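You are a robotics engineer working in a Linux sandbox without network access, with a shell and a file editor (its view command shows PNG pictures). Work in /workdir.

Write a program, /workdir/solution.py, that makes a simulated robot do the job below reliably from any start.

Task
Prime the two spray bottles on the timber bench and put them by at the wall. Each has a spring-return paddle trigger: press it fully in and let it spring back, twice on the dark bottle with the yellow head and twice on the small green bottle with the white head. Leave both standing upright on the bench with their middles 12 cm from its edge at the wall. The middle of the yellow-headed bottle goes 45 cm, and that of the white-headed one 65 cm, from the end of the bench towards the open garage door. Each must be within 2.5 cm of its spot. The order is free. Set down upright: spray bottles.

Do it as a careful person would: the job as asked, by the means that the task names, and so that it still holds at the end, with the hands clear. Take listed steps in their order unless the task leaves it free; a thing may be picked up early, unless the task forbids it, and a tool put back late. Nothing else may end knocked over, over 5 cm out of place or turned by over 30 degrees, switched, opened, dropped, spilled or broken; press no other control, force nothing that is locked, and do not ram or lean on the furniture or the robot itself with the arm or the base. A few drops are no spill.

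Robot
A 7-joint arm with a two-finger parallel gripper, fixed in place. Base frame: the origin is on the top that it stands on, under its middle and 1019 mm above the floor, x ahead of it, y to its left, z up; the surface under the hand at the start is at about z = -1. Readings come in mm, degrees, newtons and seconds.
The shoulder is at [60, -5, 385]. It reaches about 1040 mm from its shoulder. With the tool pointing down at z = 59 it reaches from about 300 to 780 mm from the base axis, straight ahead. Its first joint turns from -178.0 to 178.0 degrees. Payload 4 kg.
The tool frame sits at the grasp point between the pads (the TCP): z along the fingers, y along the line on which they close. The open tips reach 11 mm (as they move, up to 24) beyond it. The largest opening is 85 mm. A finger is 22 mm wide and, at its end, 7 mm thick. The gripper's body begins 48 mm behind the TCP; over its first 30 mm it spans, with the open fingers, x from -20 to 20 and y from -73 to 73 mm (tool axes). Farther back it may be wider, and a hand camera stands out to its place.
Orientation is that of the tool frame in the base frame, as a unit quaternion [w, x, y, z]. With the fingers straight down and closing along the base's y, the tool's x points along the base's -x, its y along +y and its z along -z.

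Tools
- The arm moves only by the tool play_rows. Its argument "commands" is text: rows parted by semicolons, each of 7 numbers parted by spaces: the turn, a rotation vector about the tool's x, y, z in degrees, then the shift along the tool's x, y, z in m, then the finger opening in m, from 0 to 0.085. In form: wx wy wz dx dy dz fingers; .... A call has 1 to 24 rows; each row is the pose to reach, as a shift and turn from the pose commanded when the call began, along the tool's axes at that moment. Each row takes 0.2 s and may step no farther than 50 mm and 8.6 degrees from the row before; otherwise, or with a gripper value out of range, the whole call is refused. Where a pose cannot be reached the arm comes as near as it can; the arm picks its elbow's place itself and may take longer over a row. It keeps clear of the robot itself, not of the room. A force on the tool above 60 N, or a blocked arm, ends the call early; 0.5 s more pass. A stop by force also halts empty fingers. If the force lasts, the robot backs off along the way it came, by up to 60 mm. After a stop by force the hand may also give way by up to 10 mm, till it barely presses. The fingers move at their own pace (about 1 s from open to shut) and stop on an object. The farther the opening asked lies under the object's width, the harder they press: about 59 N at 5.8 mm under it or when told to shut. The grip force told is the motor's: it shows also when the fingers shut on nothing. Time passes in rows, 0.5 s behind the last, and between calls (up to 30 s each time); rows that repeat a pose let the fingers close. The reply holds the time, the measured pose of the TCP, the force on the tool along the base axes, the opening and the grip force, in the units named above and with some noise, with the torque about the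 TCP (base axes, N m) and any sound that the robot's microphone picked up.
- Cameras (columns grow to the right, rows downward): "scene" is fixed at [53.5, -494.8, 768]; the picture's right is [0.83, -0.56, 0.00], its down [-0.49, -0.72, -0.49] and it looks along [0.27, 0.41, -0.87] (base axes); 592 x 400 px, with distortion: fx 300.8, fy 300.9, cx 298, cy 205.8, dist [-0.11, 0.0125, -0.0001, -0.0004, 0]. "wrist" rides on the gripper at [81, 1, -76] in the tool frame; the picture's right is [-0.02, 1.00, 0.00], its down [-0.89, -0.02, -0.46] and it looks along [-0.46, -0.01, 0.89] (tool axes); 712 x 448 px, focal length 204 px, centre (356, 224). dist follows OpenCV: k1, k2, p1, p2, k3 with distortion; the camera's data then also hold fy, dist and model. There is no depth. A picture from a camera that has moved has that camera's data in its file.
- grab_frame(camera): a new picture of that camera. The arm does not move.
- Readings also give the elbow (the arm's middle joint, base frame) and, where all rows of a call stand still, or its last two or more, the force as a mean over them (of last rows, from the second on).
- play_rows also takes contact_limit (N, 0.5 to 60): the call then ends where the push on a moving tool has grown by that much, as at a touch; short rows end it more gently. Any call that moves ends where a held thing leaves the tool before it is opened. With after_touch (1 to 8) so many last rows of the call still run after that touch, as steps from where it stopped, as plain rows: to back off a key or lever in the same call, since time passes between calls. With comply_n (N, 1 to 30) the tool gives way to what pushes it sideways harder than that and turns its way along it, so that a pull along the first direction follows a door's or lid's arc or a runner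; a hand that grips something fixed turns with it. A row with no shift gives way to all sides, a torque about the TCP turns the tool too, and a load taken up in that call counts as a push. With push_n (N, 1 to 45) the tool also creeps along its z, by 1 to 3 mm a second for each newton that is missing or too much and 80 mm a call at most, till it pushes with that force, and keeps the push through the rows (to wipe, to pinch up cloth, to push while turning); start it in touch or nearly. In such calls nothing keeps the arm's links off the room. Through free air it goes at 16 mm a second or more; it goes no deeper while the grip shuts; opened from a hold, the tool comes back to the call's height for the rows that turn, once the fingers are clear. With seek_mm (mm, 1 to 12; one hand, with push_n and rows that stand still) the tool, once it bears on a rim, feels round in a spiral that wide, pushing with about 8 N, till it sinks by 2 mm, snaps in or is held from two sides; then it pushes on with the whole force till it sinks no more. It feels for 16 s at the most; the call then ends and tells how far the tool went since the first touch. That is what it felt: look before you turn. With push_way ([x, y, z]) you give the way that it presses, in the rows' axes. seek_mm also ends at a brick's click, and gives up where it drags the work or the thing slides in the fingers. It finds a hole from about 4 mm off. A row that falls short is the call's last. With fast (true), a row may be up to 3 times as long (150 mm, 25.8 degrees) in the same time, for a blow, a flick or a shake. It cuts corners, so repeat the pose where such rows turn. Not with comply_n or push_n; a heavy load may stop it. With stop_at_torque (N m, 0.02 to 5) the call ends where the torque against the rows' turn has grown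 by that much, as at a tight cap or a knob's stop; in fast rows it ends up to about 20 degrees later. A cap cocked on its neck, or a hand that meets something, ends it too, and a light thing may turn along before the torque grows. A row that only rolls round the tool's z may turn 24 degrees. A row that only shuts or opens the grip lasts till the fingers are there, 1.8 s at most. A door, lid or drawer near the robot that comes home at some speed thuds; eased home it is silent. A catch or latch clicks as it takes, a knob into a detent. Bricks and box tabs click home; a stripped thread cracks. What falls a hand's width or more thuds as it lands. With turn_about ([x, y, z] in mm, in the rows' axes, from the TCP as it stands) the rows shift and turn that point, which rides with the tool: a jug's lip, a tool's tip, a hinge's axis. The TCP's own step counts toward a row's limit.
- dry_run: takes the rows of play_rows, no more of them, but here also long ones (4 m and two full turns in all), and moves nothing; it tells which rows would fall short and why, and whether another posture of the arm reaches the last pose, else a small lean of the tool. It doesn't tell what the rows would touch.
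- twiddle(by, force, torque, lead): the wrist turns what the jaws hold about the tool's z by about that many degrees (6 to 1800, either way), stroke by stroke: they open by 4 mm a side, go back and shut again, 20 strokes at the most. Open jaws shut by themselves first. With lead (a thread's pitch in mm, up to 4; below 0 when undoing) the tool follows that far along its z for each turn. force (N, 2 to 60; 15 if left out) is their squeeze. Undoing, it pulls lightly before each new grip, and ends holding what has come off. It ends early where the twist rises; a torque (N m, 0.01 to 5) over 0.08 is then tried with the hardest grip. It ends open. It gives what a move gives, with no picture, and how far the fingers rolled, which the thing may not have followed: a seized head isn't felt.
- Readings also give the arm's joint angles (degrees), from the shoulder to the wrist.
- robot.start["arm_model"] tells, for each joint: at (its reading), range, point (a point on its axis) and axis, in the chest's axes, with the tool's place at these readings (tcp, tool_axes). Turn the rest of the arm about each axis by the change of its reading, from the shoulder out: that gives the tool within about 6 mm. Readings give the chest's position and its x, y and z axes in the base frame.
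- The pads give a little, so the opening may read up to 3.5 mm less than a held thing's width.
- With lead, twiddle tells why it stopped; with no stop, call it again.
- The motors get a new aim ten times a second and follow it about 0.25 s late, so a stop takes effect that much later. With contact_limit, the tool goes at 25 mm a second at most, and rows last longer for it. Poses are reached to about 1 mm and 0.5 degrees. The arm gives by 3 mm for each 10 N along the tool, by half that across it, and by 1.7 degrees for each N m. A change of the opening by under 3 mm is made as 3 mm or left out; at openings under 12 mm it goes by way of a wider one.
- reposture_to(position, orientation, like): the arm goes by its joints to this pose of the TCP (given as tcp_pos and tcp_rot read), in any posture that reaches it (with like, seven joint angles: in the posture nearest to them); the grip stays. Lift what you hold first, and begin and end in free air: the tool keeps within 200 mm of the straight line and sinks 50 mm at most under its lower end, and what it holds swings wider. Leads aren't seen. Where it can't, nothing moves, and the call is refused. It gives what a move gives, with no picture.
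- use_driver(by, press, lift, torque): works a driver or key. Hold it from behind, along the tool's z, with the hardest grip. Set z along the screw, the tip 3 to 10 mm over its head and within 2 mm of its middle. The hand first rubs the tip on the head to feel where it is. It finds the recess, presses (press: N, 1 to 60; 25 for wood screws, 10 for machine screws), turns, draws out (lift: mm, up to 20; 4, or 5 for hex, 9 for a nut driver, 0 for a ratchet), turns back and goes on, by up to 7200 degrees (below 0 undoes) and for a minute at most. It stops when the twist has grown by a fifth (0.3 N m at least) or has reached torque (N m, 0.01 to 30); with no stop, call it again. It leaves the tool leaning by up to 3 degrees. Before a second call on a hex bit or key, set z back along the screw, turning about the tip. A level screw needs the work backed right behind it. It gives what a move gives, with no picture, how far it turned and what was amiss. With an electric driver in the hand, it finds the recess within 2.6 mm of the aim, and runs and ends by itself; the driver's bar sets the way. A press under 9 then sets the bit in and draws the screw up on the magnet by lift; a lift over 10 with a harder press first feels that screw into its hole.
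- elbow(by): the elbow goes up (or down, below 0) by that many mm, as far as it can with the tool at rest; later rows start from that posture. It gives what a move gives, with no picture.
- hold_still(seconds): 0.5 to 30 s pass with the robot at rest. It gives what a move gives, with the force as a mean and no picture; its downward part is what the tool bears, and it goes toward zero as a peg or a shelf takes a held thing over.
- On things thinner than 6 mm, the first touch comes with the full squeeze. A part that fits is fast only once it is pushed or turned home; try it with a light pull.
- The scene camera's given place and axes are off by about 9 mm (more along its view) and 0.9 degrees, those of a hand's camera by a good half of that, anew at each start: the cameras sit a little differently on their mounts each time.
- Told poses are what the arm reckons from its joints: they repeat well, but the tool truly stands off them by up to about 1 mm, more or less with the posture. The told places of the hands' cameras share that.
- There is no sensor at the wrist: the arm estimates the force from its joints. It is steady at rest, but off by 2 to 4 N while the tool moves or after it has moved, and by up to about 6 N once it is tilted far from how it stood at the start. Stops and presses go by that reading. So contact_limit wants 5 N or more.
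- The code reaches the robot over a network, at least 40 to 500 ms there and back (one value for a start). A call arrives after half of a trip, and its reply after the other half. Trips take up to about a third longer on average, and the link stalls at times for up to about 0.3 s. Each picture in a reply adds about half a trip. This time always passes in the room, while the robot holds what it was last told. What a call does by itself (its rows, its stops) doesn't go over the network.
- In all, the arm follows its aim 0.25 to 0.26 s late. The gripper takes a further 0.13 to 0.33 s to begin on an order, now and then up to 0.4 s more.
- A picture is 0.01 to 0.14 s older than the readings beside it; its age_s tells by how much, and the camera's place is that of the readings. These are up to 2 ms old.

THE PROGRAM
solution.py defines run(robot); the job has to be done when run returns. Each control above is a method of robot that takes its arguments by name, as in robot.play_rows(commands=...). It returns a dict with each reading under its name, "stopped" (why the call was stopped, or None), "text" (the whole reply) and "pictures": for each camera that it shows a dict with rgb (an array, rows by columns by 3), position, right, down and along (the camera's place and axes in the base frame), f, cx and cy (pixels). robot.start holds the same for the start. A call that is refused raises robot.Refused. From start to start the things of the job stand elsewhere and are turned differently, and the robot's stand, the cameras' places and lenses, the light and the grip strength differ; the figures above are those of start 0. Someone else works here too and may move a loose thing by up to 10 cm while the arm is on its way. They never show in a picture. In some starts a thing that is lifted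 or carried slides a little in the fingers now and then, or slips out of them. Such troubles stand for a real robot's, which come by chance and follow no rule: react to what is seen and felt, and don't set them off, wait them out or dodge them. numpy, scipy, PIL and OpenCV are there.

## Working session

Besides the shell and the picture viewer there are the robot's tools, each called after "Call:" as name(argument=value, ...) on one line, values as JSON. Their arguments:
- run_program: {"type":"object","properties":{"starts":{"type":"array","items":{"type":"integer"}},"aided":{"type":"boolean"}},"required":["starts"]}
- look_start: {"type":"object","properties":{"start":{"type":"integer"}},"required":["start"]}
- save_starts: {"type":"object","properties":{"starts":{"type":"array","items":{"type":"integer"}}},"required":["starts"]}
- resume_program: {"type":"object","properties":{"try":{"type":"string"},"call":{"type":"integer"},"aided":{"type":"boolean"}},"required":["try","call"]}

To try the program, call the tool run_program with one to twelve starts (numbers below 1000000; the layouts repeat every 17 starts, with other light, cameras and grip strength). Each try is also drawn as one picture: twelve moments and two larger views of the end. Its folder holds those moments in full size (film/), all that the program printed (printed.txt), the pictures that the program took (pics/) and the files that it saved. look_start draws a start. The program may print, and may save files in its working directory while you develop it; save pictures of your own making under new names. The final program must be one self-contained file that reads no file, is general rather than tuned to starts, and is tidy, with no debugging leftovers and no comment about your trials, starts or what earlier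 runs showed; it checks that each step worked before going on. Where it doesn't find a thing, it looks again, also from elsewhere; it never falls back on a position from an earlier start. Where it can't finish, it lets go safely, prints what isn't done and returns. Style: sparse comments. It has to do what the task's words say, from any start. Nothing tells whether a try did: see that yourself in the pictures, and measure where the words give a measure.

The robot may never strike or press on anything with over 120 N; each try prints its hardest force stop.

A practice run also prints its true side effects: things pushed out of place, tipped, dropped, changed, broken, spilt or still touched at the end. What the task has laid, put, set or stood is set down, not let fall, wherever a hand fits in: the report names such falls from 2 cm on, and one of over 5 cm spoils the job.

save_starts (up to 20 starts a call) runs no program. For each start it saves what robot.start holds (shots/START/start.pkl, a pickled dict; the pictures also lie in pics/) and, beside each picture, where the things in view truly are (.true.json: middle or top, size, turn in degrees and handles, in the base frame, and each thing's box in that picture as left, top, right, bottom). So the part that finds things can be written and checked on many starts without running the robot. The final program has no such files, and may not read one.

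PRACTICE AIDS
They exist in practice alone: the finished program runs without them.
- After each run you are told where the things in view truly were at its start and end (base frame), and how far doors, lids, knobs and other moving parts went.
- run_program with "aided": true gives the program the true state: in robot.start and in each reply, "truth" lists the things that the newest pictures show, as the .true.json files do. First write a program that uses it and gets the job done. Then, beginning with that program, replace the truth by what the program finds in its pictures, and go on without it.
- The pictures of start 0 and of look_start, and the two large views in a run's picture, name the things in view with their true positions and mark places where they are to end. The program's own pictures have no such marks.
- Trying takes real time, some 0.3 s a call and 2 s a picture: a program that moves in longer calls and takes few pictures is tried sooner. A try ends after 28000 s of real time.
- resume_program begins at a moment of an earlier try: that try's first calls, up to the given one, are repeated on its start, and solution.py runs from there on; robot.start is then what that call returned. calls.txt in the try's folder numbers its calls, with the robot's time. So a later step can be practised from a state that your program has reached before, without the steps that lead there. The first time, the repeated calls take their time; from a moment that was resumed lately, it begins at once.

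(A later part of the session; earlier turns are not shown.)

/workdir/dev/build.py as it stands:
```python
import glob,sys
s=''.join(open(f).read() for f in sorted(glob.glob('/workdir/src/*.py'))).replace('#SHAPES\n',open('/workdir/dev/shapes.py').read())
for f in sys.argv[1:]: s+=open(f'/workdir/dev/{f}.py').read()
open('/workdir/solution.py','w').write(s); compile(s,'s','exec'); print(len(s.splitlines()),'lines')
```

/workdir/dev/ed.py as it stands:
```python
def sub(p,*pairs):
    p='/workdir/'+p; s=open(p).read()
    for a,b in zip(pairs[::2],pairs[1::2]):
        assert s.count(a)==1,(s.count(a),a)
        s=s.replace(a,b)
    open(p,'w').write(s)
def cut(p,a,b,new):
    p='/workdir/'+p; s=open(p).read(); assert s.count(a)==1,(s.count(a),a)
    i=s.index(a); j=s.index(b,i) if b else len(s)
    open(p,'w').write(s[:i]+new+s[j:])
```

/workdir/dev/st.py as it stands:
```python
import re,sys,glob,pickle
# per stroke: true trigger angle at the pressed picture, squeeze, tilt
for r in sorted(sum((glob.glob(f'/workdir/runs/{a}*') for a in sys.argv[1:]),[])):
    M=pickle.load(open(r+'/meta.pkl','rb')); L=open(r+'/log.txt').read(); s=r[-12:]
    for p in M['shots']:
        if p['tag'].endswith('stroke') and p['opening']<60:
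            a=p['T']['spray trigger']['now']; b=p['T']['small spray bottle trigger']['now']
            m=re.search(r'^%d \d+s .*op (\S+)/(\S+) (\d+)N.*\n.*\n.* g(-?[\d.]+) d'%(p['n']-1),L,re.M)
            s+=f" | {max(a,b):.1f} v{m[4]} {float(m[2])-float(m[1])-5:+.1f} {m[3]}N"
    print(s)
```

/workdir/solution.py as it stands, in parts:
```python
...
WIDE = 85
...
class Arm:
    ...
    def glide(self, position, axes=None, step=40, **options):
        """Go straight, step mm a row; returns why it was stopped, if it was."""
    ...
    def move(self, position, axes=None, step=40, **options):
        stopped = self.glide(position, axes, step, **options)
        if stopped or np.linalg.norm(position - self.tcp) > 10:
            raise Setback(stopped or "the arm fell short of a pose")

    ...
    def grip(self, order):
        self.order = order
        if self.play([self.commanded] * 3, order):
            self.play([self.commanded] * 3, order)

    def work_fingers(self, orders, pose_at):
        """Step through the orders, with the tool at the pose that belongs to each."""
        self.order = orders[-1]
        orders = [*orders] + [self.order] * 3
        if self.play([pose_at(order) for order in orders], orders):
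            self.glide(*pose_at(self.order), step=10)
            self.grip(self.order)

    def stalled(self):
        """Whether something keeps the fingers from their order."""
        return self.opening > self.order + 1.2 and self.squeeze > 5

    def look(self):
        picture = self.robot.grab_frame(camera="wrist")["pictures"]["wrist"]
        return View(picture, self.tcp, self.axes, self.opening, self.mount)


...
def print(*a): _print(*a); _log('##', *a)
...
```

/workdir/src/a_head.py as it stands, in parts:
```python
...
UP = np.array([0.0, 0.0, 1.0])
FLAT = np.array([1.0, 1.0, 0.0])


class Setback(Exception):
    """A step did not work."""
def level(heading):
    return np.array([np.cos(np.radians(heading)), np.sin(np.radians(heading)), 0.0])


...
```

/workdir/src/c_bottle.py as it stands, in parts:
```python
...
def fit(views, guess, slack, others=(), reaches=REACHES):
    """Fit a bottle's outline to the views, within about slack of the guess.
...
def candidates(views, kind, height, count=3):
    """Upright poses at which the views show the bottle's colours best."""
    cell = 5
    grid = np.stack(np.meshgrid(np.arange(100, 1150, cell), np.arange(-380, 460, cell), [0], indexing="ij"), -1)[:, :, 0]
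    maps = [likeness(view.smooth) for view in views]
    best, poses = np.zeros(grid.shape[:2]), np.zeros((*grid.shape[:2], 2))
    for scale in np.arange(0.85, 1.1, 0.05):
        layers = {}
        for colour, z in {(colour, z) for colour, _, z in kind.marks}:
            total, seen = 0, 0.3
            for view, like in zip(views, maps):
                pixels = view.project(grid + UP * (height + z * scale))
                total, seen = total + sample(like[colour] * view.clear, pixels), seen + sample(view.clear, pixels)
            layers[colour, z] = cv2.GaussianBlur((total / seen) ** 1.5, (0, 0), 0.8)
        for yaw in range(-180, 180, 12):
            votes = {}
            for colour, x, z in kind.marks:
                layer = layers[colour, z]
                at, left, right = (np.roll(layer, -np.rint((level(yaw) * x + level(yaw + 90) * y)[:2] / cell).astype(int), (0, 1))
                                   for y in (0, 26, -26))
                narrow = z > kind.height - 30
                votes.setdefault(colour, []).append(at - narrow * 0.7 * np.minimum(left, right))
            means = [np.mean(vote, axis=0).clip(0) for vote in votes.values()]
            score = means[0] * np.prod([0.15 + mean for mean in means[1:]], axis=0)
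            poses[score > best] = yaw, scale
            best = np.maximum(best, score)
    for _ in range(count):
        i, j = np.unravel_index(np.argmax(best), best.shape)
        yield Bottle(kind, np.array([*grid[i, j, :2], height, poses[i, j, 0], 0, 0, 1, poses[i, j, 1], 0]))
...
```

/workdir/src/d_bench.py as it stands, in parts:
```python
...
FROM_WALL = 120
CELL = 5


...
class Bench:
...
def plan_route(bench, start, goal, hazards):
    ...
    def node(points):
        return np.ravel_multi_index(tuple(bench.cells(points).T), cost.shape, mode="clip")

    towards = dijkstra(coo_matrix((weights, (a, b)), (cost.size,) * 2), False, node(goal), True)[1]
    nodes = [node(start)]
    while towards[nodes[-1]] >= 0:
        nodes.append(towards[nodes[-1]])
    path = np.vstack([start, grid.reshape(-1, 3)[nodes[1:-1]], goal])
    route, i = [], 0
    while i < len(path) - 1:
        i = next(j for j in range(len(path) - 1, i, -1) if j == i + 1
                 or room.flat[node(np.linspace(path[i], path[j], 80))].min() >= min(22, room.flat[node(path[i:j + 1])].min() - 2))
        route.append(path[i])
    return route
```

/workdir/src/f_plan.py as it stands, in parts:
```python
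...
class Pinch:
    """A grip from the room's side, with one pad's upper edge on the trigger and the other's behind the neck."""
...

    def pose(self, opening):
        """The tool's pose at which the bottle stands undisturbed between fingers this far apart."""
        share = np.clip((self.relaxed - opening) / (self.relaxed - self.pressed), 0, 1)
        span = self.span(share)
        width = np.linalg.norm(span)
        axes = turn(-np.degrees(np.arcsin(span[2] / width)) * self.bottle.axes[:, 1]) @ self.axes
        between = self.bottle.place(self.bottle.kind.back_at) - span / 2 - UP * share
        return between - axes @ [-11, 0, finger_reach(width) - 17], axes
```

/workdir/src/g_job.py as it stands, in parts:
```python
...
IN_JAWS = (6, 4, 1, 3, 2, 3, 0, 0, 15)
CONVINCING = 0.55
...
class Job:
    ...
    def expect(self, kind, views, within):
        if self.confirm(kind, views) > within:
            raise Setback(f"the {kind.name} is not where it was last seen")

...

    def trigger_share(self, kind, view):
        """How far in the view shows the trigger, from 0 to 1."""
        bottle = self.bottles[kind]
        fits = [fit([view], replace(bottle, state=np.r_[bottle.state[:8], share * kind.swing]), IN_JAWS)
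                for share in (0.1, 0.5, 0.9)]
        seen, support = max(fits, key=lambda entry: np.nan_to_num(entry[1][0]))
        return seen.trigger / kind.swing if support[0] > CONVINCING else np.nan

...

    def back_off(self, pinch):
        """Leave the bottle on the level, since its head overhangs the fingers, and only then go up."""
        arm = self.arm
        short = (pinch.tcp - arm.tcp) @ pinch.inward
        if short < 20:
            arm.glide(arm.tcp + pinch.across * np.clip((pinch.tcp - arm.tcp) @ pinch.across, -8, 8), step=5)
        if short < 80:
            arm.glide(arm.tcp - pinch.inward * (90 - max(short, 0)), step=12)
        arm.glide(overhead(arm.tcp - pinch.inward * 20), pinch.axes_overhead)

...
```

```bash
cd /workdir && python3 - <<'E'
exec(open('dev/ed.py').read())
cut('src/g_job.py','    def trigger_share(self','    def back_off(self','''    def trigger_share(self, kind, view, expected):
        """How far in the view shows the trigger, from 0 to 1; NaN where it cannot tell."""
        bottle, best = self.bottles[kind], (CONVINCING, np.nan)
        for share in (expected, 0.5, 1 - expected):
            seen, support = fit([view], replace(bottle, state=np.r_[bottle.state[:8], share * kind.swing]), IN_JAWS)
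            if support[0] > best[0] + 0.03:
                best = support[0], seen.trigger / kind.swing
        return best[1]

    def stroke(self, kind):
        """Press the trigger to its stop once and let it spring back."""
        arm, pinch, views = self.arm, Pinch(self.bench, self.bottles[kind]), []
        loose, late = pinch.relaxed + 9, pinch.pressed + 5
        steps = np.linspace(loose, late, int((loose - late) / 3.2) + 1)
        arm.move(pinch.tcp, pinch.axes, step=10)
        arm.grip(loose)
        try:
            arm.glide(*pinch.pose(loose), step=10)
            arm.work_fingers([*steps[1:], pinch.pressed - 5], pinch.pose)
            for _ in range(3):
                felt, seen = pinch.share(arm.opening), self.trigger_share(kind, arm.look(), 0.9)
                if arm.stalled() and np.nanmean([felt, seen]) > 0.85:
                    break
                arm.grip(arm.order - 4)
            else:
                raise Setback(f"the trigger of the {kind.name} did not reach its stop")
            self.strokes[kind] += 1
        finally:
            if arm.order < loose:
                arm.work_fingers(steps[::-1].repeat(2), pinch.pose)  # slowly, or the spring would kick the bottle
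            arm.glide(pinch.tcp, pinch.axes, step=10)
            arm.grip(WIDE)
        self.expect(kind, views, within=20)
        if self.trigger_share(kind, views[0], 0.1) > 0.4:
            raise Setback(f"the trigger of the {kind.name} did not spring back")

''')
sub('src/f_plan.py','''    def pose(self, opening):
        """The tool's pose at which the bottle stands undisturbed between fingers this far apart."""
        share = np.clip((self.relaxed - opening) / (self.relaxed - self.pressed), 0, 1)
''','''    def share(self, opening):
        return np.clip((self.relaxed - opening) / (self.relaxed - self.pressed), 0, 1)

    def pose(self, opening):
        """The tool's pose at which the bottle stands undisturbed between fingers this far apart."""
        share = self.share(opening)
''')
sub('src/c_bottle.py','''    cell = 5
    grid = np.stack(np.meshgrid(np.arange(100, 1150, cell), np.arange(-380, 460, cell), [0], indexing="ij"), -1)[:, :, 0]
''','''    def shifted(layer, offset):
        return np.roll(layer, -np.rint(offset[:2] / CELL).astype(int), (0, 1))

    grid = np.stack(np.mgrid[100:1150:CELL, -380:460:CELL, :1], -1)[:, :, 0]
''','''                layer = layers[colour, z]
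                at, left, right = (np.roll(layer, -np.rint((level(yaw) * x + level(yaw + 90) * y)[:2] / cell).astype(int), (0, 1))
                                   for y in (0, 26, -26))
''','''                at, left, right = (shifted(layers[colour, z], level(yaw) * x + level(yaw + 90) * y)
                                   for y in (0, 26, -26))
''')
sub('src/a_head.py','FLAT = np.array([1.0, 1.0, 0.0])\n','FLAT = np.array([1.0, 1.0, 0.0])\nCELL = 5  # of the grids laid over the bench\n')
sub('src/d_bench.py','CELL = 5\n','','''    route, i = [], 0
    while i < len(path) - 1:
        i = next(j for j in range(len(path) - 1, i, -1) if j == i + 1
                 or room.flat[node(np.linspace(path[i], path[j], 80))].min() >= min(22, room.flat[node(path[i:j + 1])].min() - 2))
''','''
    def can_cut(i, j):
        straight, winding = np.linspace(path[i], path[j], 80), path[i:j + 1]
        return j == i + 1 or room.flat[node(straight)].min() >= min(22, room.flat[node(winding)].min() - 2)

    route, i = [], 0
    while i < len(path) - 1:
        i = next(j for j in range(len(path) - 1, i, -1) if can_cut(i, j))
''')
E
python3 dev/build.py && awk 'length>120{print FILENAME": "FNR}' solution.py; python3 -m pyflakes solution.py 2>&1 | head; python3 dev/build.py wrap
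```

```text
1105 lines
python3.13: No module named pyflakes
1164 lines
```

Call:
run_program(starts=[115,132,149,133,134,122], aided=true)

```text
start 115: the program ran to its end; ended at 233 s after 146 calls; force stops 0; side effects: none; picture: runs/023_start115/film.png
truly, at the start (base frame, mm): spray trigger middle [743.0, 285.0, 217.0], turned to -0.0 degrees (shut 0.0, open 24.0); small spray bottle trigger middle [365.0, 149.0, 181.0], turned to -0.0 degrees (shut 0.0, open 20.0); weed spray bottle middle [774.0, 284.0, 133.0], turned -3.0 degrees; timber bench top top [375.0, 60.0, -7.0], turned 0.0 degrees; small spray bottle middle [396.0, 149.0, 111.0], turned 0.0 degrees; sander switch middle [649.0, -128.0, 113.0], slid to 0.0 (shut 0.0, open 12.0); orbital sander middle [710.0, -87.0, 71.0], turned -8.0 degrees; sander pad middle [662.0, -80.0, 0.0], turned to 0.0 degrees (shut 0.0, open 360.0)
truly, at the end (base frame, mm): spray trigger middle [588.0, 216.0, 217.0], turned to -0.0 degrees (shut 0.0, open 24.0); small spray bottle trigger middle [394.0, 222.0, 181.0], turned to -0.0 degrees (shut 0.0, open 20.0); weed spray bottle middle [620.0, 218.0, 133.0], turned 3.0 degrees; timber bench top top [375.0, 60.0, -7.0], turned 0.0 degrees; small spray bottle middle [426.0, 223.0, 111.0], turned 1.0 degrees
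truly, parts that move: spray trigger turns from 0 (shut) to 24 (open) degrees: -0 at the start, -0 to 24 on the way, -0 at the end; small spray bottle trigger turns from 0 (shut) to 20 (open) degrees: -0 at the start, -0 to 20 on the way, -0 at the end; sander switch slides from 0 (shut) to 12 (open) mm: 0 at the start, 0 to 0 on the way, 0 at the end; sander pad turns from 0 (shut) to 360 (open) degrees: 0 at the start, 0 to 0 on the way, 0 at the end
Setback: the yellow-headed bottle slipped.
Done: the white-headed bottle had 2 of 2 strokes and stands 8 mm from its spot.
Done: the yellow-headed bottle had 2 of 2 strokes and stands 0 mm from its spot.
calls 143 pics 47 cpu 10

start 132: the program ran to its end; ended at 193 s after 126 calls; force stops 0; side effects: none; picture: runs/023_start132/film.png
truly, at the start (base frame, mm): spray trigger middle [743.0, 285.0, 217.0], turned to -0.0 degrees (shut 0.0, open 24.0); small spray bottle trigger middle [365.0, 149.0, 181.0], turned to -0.0 degrees (shut 0.0, open 20.0); weed spray bottle middle [775.0, 283.0, 133.0], turned -3.0 degrees; timber bench top top [375.0, 60.0, -7.0], turned 0.0 degrees; small spray bottle middle [396.0, 149.0, 111.0], turned 0.0 degrees; sander switch middle [649.0, -128.0, 113.0], slid to 0.0 (shut 0.0, open 12.0); orbital sander middle [710.0, -87.0, 71.0], turned -8.0 degrees; sander pad middle [662.0, -81.0, 0.0], turned to 0.0 degrees (shut 0.0, open 360.0)
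truly, at the end (base frame, mm): spray trigger middle [589.0, 222.0, 217.0], turned to -0.0 degrees (shut 0.0, open 24.0); small spray bottle trigger middle [386.0, 221.0, 181.0], turned to -0.0 degrees (shut 0.0, open 20.0); weed spray bottle middle [621.0, 219.0, 133.0], turned -4.0 degrees; timber bench top top [375.0, 60.0, -7.0], turned 0.0 degrees; small spray bottle middle [418.0, 222.0, 111.0], turned 1.0 degrees
truly, parts that move: spray trigger turns from 0 (shut) to 24 (open) degrees: -0 at the start, -0 to 24 on the way, -0 at the end; small spray bottle trigger turns from 0 (shut) to 20 (open) degrees: -0 at the start, -0 to 20 on the way, -0 at the end; sander switch slides from 0 (shut) to 12 (open) mm: 0 at the start, 0 to 0 on the way, 0 at the end; sander pad turns from 0 (shut) to 360 (open) degrees: 0 at the start, 0 to 0 on the way, 0 at the end
Done: the white-headed bottle had 2 of 2 strokes and stands 3 mm from its spot.
Done: the yellow-headed bottle had 2 of 2 strokes and stands 3 mm from its spot.
calls 124 pics 35 cpu 9

start 149: the program ran to its end; ended at 214 s after 127 calls; force stops 0; side effects: none; picture: runs/023_start149/film.png
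truly, at the start (base frame, mm): spray trigger middle [743.0, 285.0, 217.0], turned to -0.0 degrees (shut 0.0, open 24.0); small spray bottle trigger middle [365.0, 149.0, 181.0], turned to -0.0 degrees (shut 0.0, open 20.0); weed spray bottle middle [775.0, 283.0, 133.0], turned -3.0 degrees; timber bench top top [375.0, 60.0, -7.0], turned 0.0 degrees; small spray bottle middle [396.0, 149.0, 111.0], turned 0.0 degrees; sander switch middle [649.0, -128.0, 113.0], slid to 0.0 (shut 0.0, open 12.0); orbital sander middle [710.0, -87.0, 71.0], turned -8.0 degrees; sander pad middle [662.0, -81.0, 0.0], turned to 0.0 degrees (shut 0.0, open 360.0)
truly, at the end (base frame, mm): spray trigger middle [585.0, 220.0, 217.0], turned to -0.0 degrees (shut 0.0, open 24.0); small spray bottle trigger middle [377.0, 216.0, 181.0], turned to -0.0 degrees (shut 0.0, open 20.0); weed spray bottle middle [616.0, 217.0, 133.0], turned -4.0 degrees; timber bench top top [375.0, 60.0, -7.0], turned 0.0 degrees; small spray bottle middle [408.0, 217.0, 111.0], turned 1.0 degrees
truly, parts that move: spray trigger turns from 0 (shut) to 24 (open) degrees: -0 at the start, -0 to 24 on the way, -0 at the end; small spray bottle trigger turns from 0 (shut) to 20 (open) degrees: -0 at the start, -0 to 20 on the way, -0 at the end; sander switch slides from 0 (shut) to 12 (open) mm: 0 at the start, 0 to 0 on the way, 0 at the end; sander pad turns from 0 (shut) to 360 (open) degrees: 0 at the start, 0 to 0 on the way, 0 at the end
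Done: the white-headed bottle had 2 of 2 strokes and stands 6 mm from its spot.
Done: the yellow-headed bottle had 2 of 2 strokes and stands 3 mm from its spot.
calls 125 pics 36 cpu 10

start 133: the program ran to its end; ended at 183 s after 134 calls; force stops 0; side effects: none; picture: runs/023_start133/film.png
truly, at the start (base frame, mm): spray trigger middle [714.0, 259.0, 208.0], turned to -0.0 degrees (shut 0.0, open 24.0); small spray bottle trigger middle [422.0, -15.0, 163.0], turned to -0.0 degrees (shut 0.0, open 20.0); weed spray bottle middle [746.0, 247.0, 128.0], turned -21.0 degrees; timber bench top top [360.0, 23.0, -7.0], turned 6.0 degrees; small spray bottle middle [453.0, -11.0, 99.0], turned 6.0 degrees; sander switch middle [654.0, -133.0, 113.0], slid to 0.0 (shut 0.0, open 12.0); orbital sander middle [710.0, -86.0, 71.0], turned -2.0 degrees; sander pad middle [661.0, -84.0, 0.0], turned to 0.0 degrees (shut 0.0, open 360.0); insulating tape middle [890.0, -133.0, 3.0], turned 46.0 degrees
truly, at the end (base frame, mm): spray trigger middle [549.0, 219.0, 208.0], turned to -0.0 degrees (shut 0.0, open 24.0); small spray bottle trigger middle [355.0, 186.0, 163.0], turned to -0.0 degrees (shut 0.0, open 20.0); weed spray bottle middle [583.0, 214.0, 128.0], turned -7.0 degrees; timber bench top top [360.0, 23.0, -7.0], turned 6.0 degrees; small spray bottle middle [386.0, 190.0, 99.0], turned 8.0 degrees
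truly, parts that move: spray trigger turns from 0 (shut) to 24 (open) degrees: -0 at the start, -0 to 24 on the way, -0 at the end; small spray bottle trigger turns from 0 (shut) to 20 (open) degrees: -0 at the start, -0 to 20 on the way, -0 at the end; sander switch slides from 0 (shut) to 12 (open) mm: 0 at the start, 0 to 0 on the way, 0 at the end; sander pad turns from 0 (shut) to 360 (open) degrees: 0 at the start, 0 to 0 on the way, 0 at the end
Done: the white-headed bottle had 2 of 2 strokes and stands 3 mm from its spot.
Done: the yellow-headed bottle had 2 of 2 strokes and stands 3 mm from its spot.
calls 132 pics 43 cpu 10

start 134: the program ran to its end; ended at 239 s after 139 calls; force stops 0; side effects: none; picture: runs/023_start134/film.png
truly, at the start (base frame, mm): spray trigger middle [762.0, 275.0, 203.0], turned to -0.0 degrees (shut 0.0, open 24.0); small spray bottle trigger middle [204.0, 180.0, 180.0], turned to -0.0 degrees (shut 0.0, open 20.0); weed spray bottle middle [792.0, 262.0, 125.0], turned -25.0 degrees; timber bench top top [358.0, 60.0, -4.0], turned 0.0 degrees; small spray bottle middle [236.0, 180.0, 111.0], turned 0.0 degrees; sander switch middle [633.0, -127.0, 116.0], slid to 0.0 (shut 0.0, open 12.0); orbital sander middle [694.0, -86.0, 74.0], turned -8.0 degrees; sander pad middle [646.0, -79.0, 2.0], turned to 0.0 degrees (shut 0.0, open 360.0)
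truly, at the end (base frame, mm): spray trigger middle [576.0, 227.0, 203.0], turned to -0.0 degrees (shut 0.0, open 24.0); small spray bottle trigger middle [373.0, 216.0, 180.0], turned to -0.0 degrees (shut 0.0, open 20.0); weed spray bottle middle [608.0, 219.0, 125.0], turned -15.0 degrees; timber bench top top [358.0, 60.0, -4.0], turned 0.0 degrees; small spray bottle middle [405.0, 215.0, 111.0], turned 0.0 degrees; sander switch middle [633.0, -127.0, 116.0], slid to 0.0 (shut 0.0, open 12.0)
truly, parts that move: spray trigger turns from 0 (shut) to 24 (open) degrees: -0 at the start, -0 to 24 on the way, -0 at the end; small spray bottle trigger turns from 0 (shut) to 20 (open) degrees: -0 at the start, -0 to 20 on the way, -0 at the end; sander switch slides from 0 (shut) to 12 (open) mm: 0 at the start, 0 to 0 on the way, 0 at the end; sander pad turns from 0 (shut) to 360 (open) degrees: 0 at the start, 0 to 0 on the way, 0 at the end
Done: the white-headed bottle had 2 of 2 strokes and stands 5 mm from its spot.
Done: the yellow-headed bottle had 2 of 2 strokes and stands 7 mm from its spot.
calls 137 pics 47 cpu 10

start 122: the program ran to its end; ended at 198 s after 128 calls; force stops 0; side effects: none; picture: runs/023_start122/film.png
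truly, at the start (base frame, mm): spray trigger middle [764.0, 197.0, 215.0], turned to -0.0 degrees (shut 0.0, open 24.0); small spray bottle trigger middle [545.0, 72.0, 176.0], turned to -0.0 degrees (shut 0.0, open 20.0); weed spray bottle middle [796.0, 189.0, 131.0], turned -13.0 degrees; timber bench top top [404.0, 80.0, -9.0], turned 7.0 degrees; small spray bottle middle [576.0, 76.0, 107.0], turned 7.0 degrees; sander switch middle [698.0, -75.0, 111.0], slid to 0.0 (shut 0.0, open 12.0); orbital sander middle [753.0, -27.0, 69.0], turned -1.0 degrees; sander pad middle [705.0, -26.0, -2.0], turned to 0.0 degrees (shut 0.0, open 360.0)
truly, at the end (base frame, mm): spray trigger middle [598.0, 275.0, 215.0], turned to -0.0 degrees (shut 0.0, open 24.0); small spray bottle trigger middle [401.0, 243.0, 176.0], turned to -0.0 degrees (shut 0.0, open 20.0); weed spray bottle middle [631.0, 271.0, 131.0], turned -8.0 degrees; timber bench top top [404.0, 80.0, -9.0], turned 7.0 degrees; small spray bottle middle [432.0, 246.0, 107.0], turned 6.0 degrees
truly, parts that move: spray trigger turns from 0 (shut) to 24 (open) degrees: -0 at the start, -0 to 24 on the way, -0 at the end; small spray bottle trigger turns from 0 (shut) to 20 (open) degrees: -0 at the start, -0 to 20 on the way, -0 at the end; sander switch slides from 0 (shut) to 12 (open) mm: 0 at the start, 0 to 0 on the way, 0 at the end; sander pad turns from 0 (shut) to 360 (open) degrees: 0 at the start, 0 to 0 on the way, 0 at the end
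Done: the white-headed bottle had 2 of 2 strokes and stands 0 mm from its spot.
Done: the yellow-headed bottle had 2 of 2 strokes and stands 1 mm from its spot.
calls 126 pics 36 cpu 9
```

```bash
cd /workdir && python3 dev/sum.py 023; python3 dev/st.py 023; grep -H reposture runs/023*/calls.txt; for r in 115 132 149; do grep -B1 -A1 -E "^[0-9]+ [0-9]+s work \[" runs/023_start$r/log.txt | cut -c1-100; done; ALL=1 python3 dev/h.py 023_start115 | cut -c1-200
```

```text
023_start115 B(2,-1,1,0.0) [6 3] [ 0 -2] tilt1 sup0.73 err[2 2 1 1] q357 [ 63  86 100] ely148 25N carries3 setb1
023_start122 B(4,2,-2,-0.3) [2 2] [3 3] tilt0 sup0.78 err[2 2 3 1] q357 [23 84 99] ely178 73N carries2 setb0
023_start132 B(0,-0,0,-0.1) [-2  2] [1 0] tilt1 sup0.78 err[1 1 2 2] q357 [ 58 153 160] ely136 75N carries2 setb0
023_start133 B(-1,3,2,0.3) [-1  3] [-2  5] tilt1 sup0.77 err[1 1 2 1] q357 [36 87 94] ely146 45N carries2 setb0
023_start134 B(1,-3,1,0.0) [ 2 -5] [ 5 -1] tilt1 sup0.81 err[2 2 2 2] q357 [49 99 95] ely225 80N carries2 setb0
023_start149 B(-4,-4,5,-0.1) [-12  -3] [-4 -2] tilt1 sup0.73 err[1 1 1 1] q357 [ 61 143 150] ely135 52N carries2 setb0
023_start115 | 20.0 v18.5 -0.2 21N | 20.0 v18.8 -0.6 20N | 24.0 v27.3 +0.5 23N | 24.0 v27.3 +1.3 15N
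023_start122 | 20.0 v19.4 +0.6 67N | 20.0 v19.4 +0.6 46N | 24.0 v26.5 -0.2 44N | 24.0 v26.3 -0.2 51N
023_start132 | 20.0 v18.7 -0.1 38N | 20.0 v18.6 +0.3 40N | 24.0 v27.4 +0.7 44N | 24.0 v27.0 +0.7 44N
023_start133 | 20.0 v17.4 +0.6 28N | 20.0 v17.4 +0.6 30N | 24.0 v24.8 +0.7 31N | 24.0 v24.8 +0.7 30N
023_start134 | 20.0 v18.2 +1.0 76N | 20.0 v18.1 +1.0 76N | 24.0 v24.6 +0.6 62N | 24.0 v24.6 +0.9 62N
023_start149 | 20.0 v18.2 +0.0 32N | 20.0 v18.2 +0.4 32N | 24.0 v26.9 +0.8 42N | 24.0 v27.0 +0.8 45N
runs/023_start132/calls.txt:60 98.7 s reposture_to
runs/023_start149/calls.txt:61 105.6 s reposture_to
56 87s carry/set_down [629 217 399] q [  26   21  -12  105 -106  -33   85] ely 59 F [-0.3  0.7 -1.1]
57 90s work [581 -59 430] q [ -62    9  -58  119 -153   -7  160] ely -58 F [ 1.   1.3 -2. ] op 57.0/
58 99s work [580 -60 430] q [ 0 30 13 63 -7 88 12] ely -4 F [-0.7  1.  -0.5] op 0.0/57.6 0N  s[418 2
59 102s work/locate [629 148 400] q [ 22  40  29  53 -28  91 -90] ely 96 F [-1.9  0.  -0.2] op 57.0/
57 95s carry/set_down [623 216 400] q [  17   22  -24  105 -103  -38   83] ely 39 F [ 0.   0.5 -0.7]
58 98s work [581 -60 430] q [ -64   10  -61  119 -143   -8  150] ely -63 F [ 1.6 -0.6 -2.5] op 57.0/
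59 106s work [580 -60 429] q [ 0 30 13 62 -7 88 12] ely -5 F [-1.3  0.   1.9] op 0.0/56.8 0N  s[413 
60 110s work/locate [625 145 399] q [ 22  39  29  55 -27  90 -89] ely 94 F [-0.8 -1.8  0.9] op 57.0/
_start115 s 24 0.9(z0) 2.3/24.8(z0) -5.5(z14) -4.7(z14) -4.0(z14) -5.2(z14) -3.2(z0) -0.7/54.4(z0) 
_start115 w 42 0.1(z0) 0.2/24.4(z0) -2.0(z14) -1.1(z15) 2.4(z0) 0.0/56.8(z0) headed bottle slipped.
_start115 w 60 0.8(z0) 0.9/24.4(z0) -3.5(z14) -1.8(z15) -2.8(z14) -3.5(z15) -3.1(z15) -1.5(z14) 3.5(z0) -0.2/56.8(z0) 
```

View /workdir/runs/023_start149/film.png

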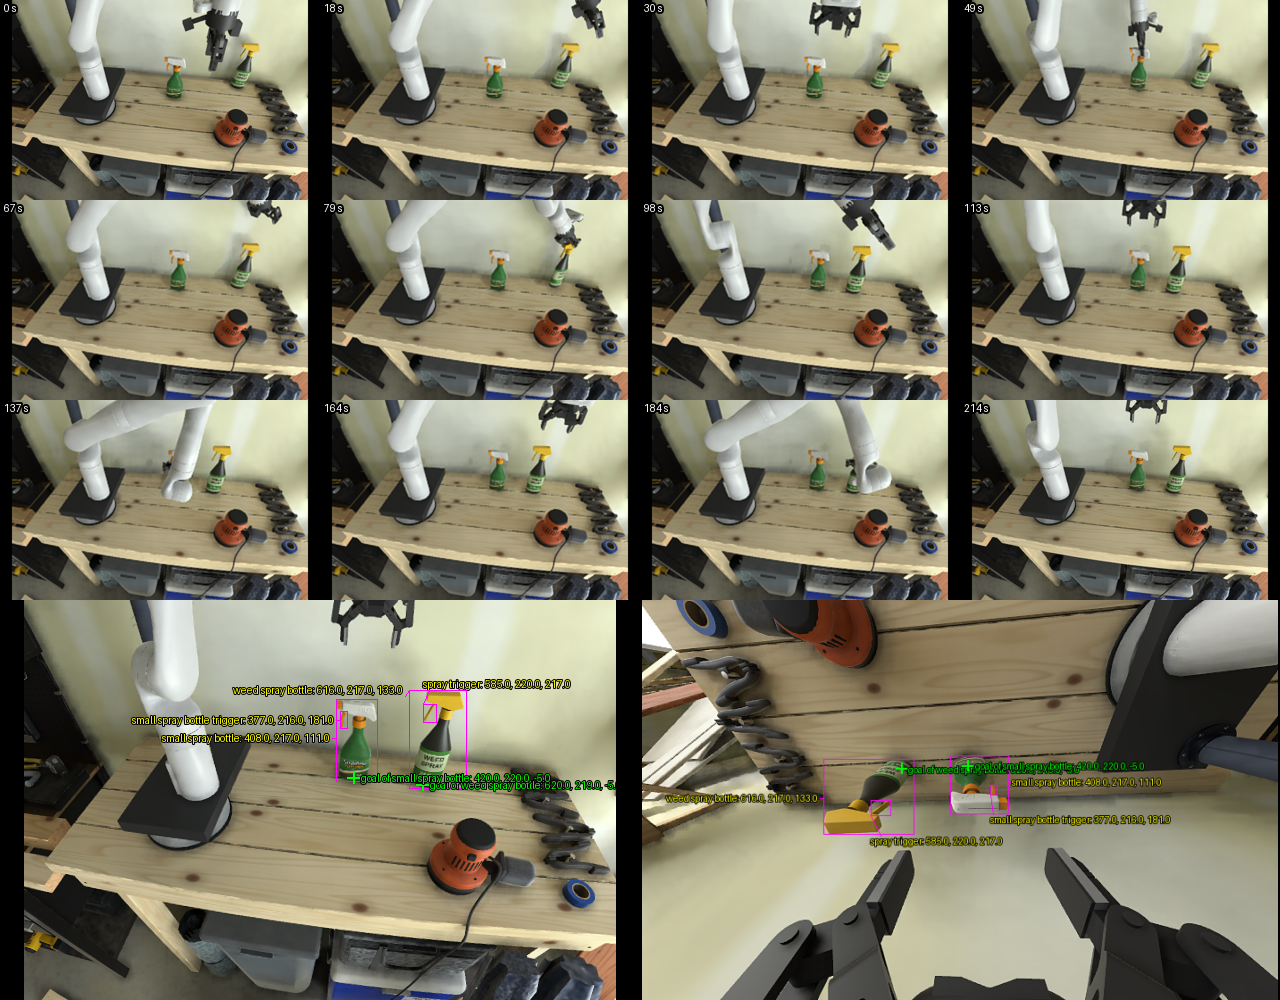

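```bash
cd /workdir && python3 dev/build.py && python3 - <<'E'
import ast,re,collections
s=open('solution.py').read(); t=ast.parse(s)
names=set()
for n in ast.walk(t):
    if isinstance(n,(ast.FunctionDef,ast.ClassDef)): names.add(n.name)
    elif isinstance(n,ast.Name) and isinstance(n.ctx,ast.Store): names.add(n.id)
    elif isinstance(n,ast.alias): names.add(n.asname or n.name)
    elif isinstance(n,ast.Attribute) and isinstance(n.ctx,ast.Store): names.add(n.attr)
used={n.id for n in ast.walk(t) if isinstance(n,ast.Name) and isinstance(n.ctx,ast.Load)}|{n.attr for n in ast.walk(t) if isinstance(n,ast.Attribute) and isinstance(n.ctx,ast.Load)}
print('unused',names-used)
E
grep -n "truth\|open(\|pickle" solution.py; sed -n '/^# -* job/,$p' solution.py | sed -n '1,20p;120,215p'
```

```text
1105 lines
unused {'__init__', 'lean', '_'}
# ---------------------------------------------------------------- job

STROKES = 2
HUB = np.array([520.0, 0.0, CRUISE])
# x, y, heading, pitch, camera below the fingers
SURVEY = ((420, 100, 0, 90, False), (540, -120, 0, 65, False), (780, -80, 0, 55, False),
          (760, 130, 0, 55, False), (660, 100, 90, 80, True), (440, 20, 90, 70, True))
SECOND_SURVEY = ((330, 60, 0, 100, False), (450, -170, 0, 85, False), (690, -180, 0, 70, False),
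                 (830, 30, 0, 50, False), (600, 120, 0, 70, False), (560, -40, 90, 75, True))
# How far a fit may stray from its guess, in the order of a bottle's state
ANY_SIZE = (30, 30, 2, 20, 0, 0, 0.05, 0.06, 0)
STANDING = (15, 15, 0.5, 10, 0, 0, 0, 0, 0)
IN_HAND = (20, 10, 3, 3, 2, 5, 0, 0, 0)
IN_JAWS = (6, 4, 1, 3, 2, 3, 0, 0, 15)
CONVINCING = 0.55
# Turns and lengthwise shifts of a coarse guess that are worth a fit
VARIATIONS = ((0, 0), (180, -22), (0, 22), (0, -22), (35, 0), (-35, 0))


class Job:
        for stations in (SURVEY, SECOND_SURVEY):
            if self.search(kind, self.tour(stations)):
                return
        self.bottles.pop(kind, None)
        self.tries_left[kind] -= 7
        raise Setback(f"the {kind.name} was not found standing on the bench")

    # ------------------------------------------------------------ carrying

    def target(self, kind):
        """The bottle as it should stand: on its spot, its flat side about parallel to the wall."""
        bottle = self.bottles[kind]
        askew = wrap(bottle.yaw - self.bench.yaw, 180)
        yaw = bottle.yaw - askew + np.clip(askew, -12, 8)
        return bottle.standing((self.bench.spot(kind) - level(yaw) * MIDDLE_X) * FLAT + UP * bottle.foot[2], yaw)

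    def spot_room(self, kind):
        return min((gap_to(other, footprint(self.target(kind))).min() for other in self.others(kind)), default=np.inf)

    def carry(self, kind):
        """Take the bottle by its head and stand it on its spot, or aside while the other bottle is on that."""
        arm, views, others, target = self.arm, [], self.others(kind), self.target(kind)
        if self.spot_room(kind) < 20:
            target = target.standing(target.foot - self.bench.to_wall * 170, target.yaw)
        arm.raise_elbow()
        for grasp in grasps(self.bench, self.bottles[kind], target, others)[:20]:
            poses = carry_poses(self.bench, self.taken, self.bottles[kind], target, grasp, others)
            if arm.reaches([(overhead(grasp.tcp), grasp.axes), (grasp.tcp, grasp.axes)] + poses[-22:]):
                break
        else:
            raise Setback(f"no clear way to take the {kind.name} was found")
        offset = grasp.tcp - grip_point(self.bottles[kind])
        arm.order = grasp.opening
        arm.move(overhead(grasp.tcp), grasp.axes)
        arm.raise_elbow()
        self.expect(kind, views, within=10)
        arm.move(grasp.tcp + UP * 55, grasp.axes)
        self.expect(kind, views, within=6)
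        grasp = replace(grasp, tcp=grip_point(self.bottles[kind]) + offset)
        try:
            arm.move(grasp.tcp, grasp.axes, step=10, contact_limit=9)
            self.expect(kind, [], within=7)
            self.haul(kind, grasp, poses)
        finally:
            self.set_down(kind, grasp)

    def haul(self, kind, grasp, poses):
        """Grip, lift and go through the poses in short legs, checking the hold after each."""
        arm, empty = self.arm, self.arm.force[2]
        arm.grip(kind.head_width * self.bottles[kind].scale[0] - 7)
        if not arm.stalled():
            raise Setback(f"the fingers missed the {kind.name}")
        for pose in [(grasp.tcp + UP * LIFT, grasp.axes), *poses]:
            for leg in poses_between(arm.commanded, pose, 31):
                arm.move(*leg, step=10.5)
                if not (arm.stalled() and self.hangs(kind, empty - arm.force[2])):
                    raise Setback(f"the {kind.name} slipped")

    def under_hand(self, kind, clearance):
        arm, bottle = self.arm, self.bottles[kind]
        heading = np.degrees(np.arctan2(arm.axes[1, 1], arm.axes[0, 1])) + 90
        return bottle.standing(arm.tcp * FLAT + UP * (bottle.foot[2] + clearance),
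                               bottle.yaw + wrap(heading - bottle.yaw, 180))

    def hangs(self, kind, weight):
        """Whether the gripped bottle is clear of the bench; a picture helps where the felt weight is small."""
        if weight > 4.5:
            return True
        views = [self.arm.look()]
        down, up = (fit(views, self.under_hand(kind, clearance), IN_HAND, reaches=REACHES[1:])[1][0]
                    for clearance in (0, LIFT))
        return up > down if abs(up - down) > 0.1 else weight > 2

    def set_down(self, kind, grasp):
        """Lower the bottle until the bench bears it, let go and leave upwards."""
        arm = self.arm
        if arm.order < grasp.opening:
            if arm.stalled():
                arm.glide(arm.tcp * FLAT + UP * (grasp.tcp[2] - 2), step=2, contact_limit=6)
            self.bottles[kind] = self.under_hand(kind, 0)
            arm.grip(kind.head_width + 30)
        arm.rise()

    # ------------------------------------------------------------ priming

    def prime(self, kind):
        arm, views = self.arm, []
        pinch = Pinch(self.bench, self.bottles[kind])
        arm.order = WIDE
        arm.move(overhead(pinch.tcp - pinch.inward * 110), pinch.axes_overhead)
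        self.expect(kind, views, within=10)
        try:
            for short, step in ((90, 30), (48, 15), (0, 10)):
                pinch = Pinch(self.bench, self.bottles[kind])
                arm.move(pinch.tcp - pinch.inward * short, pinch.axes, step)
                self.expect(kind, views, within=6)
```

```bash
cd /workdir && grep -n "lean" src/*.py dev/shapes.py | head -40; ls src dev
```

```text
src/c_bottle.py:58:    """State: foot x, y, z, yaw, lean about own x and y, scale across, scale up, trigger angle."""
src/c_bottle.py:71:    def lean(self):
src/e_arm.py:85:        """Keeps the elbow from leaning over towards the wall."""
dev:
base.py
build.py
cal.pkl
e1.py
e2.py
e3.py
e4.py
ed.py
h.py
kin.py
l.sh
load.py
m_scene0.jpg
m_scene1.jpg
m_wrist0.jpg
m_wrist1.jpg
mont.py
mv.py
o.jpg
p.sh
rect.py
shapes.py
show.py
st.py
st2.py
sum.py
t1.py
t2.py
t20.py
t21.py
t22.py
t23.py
t24.py
t25.py
t3.py
t4.py
t5.py
t6.py
t7.py
t8.py
wrap.py
x1.py
x2.py
x3.py

src:
a_head.py
b_view.py
c_bottle.py
d_bench.py
e_arm.py
f_plan.py
g_job.py
```

```bash
cd /workdir && sed -n 55,82p src/c_bottle.py
```

```text
@dataclass(frozen=True, eq=False)
class Bottle:
    """State: foot x, y, z, yaw, lean about own x and y, scale across, scale up, trigger angle."""
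    kind: Kind
    state: np.ndarray

    @property
    def foot(self):
        return self.state[:3]

    @property
    def yaw(self):
        return self.state[3]

    @property
    def lean(self):
        return np.hypot(*self.state[4:6])

    @property
    def scale(self):
        return self.state[[6, 6, 7]]

    @property
    def trigger(self):
        return self.state[8]

    @property
```

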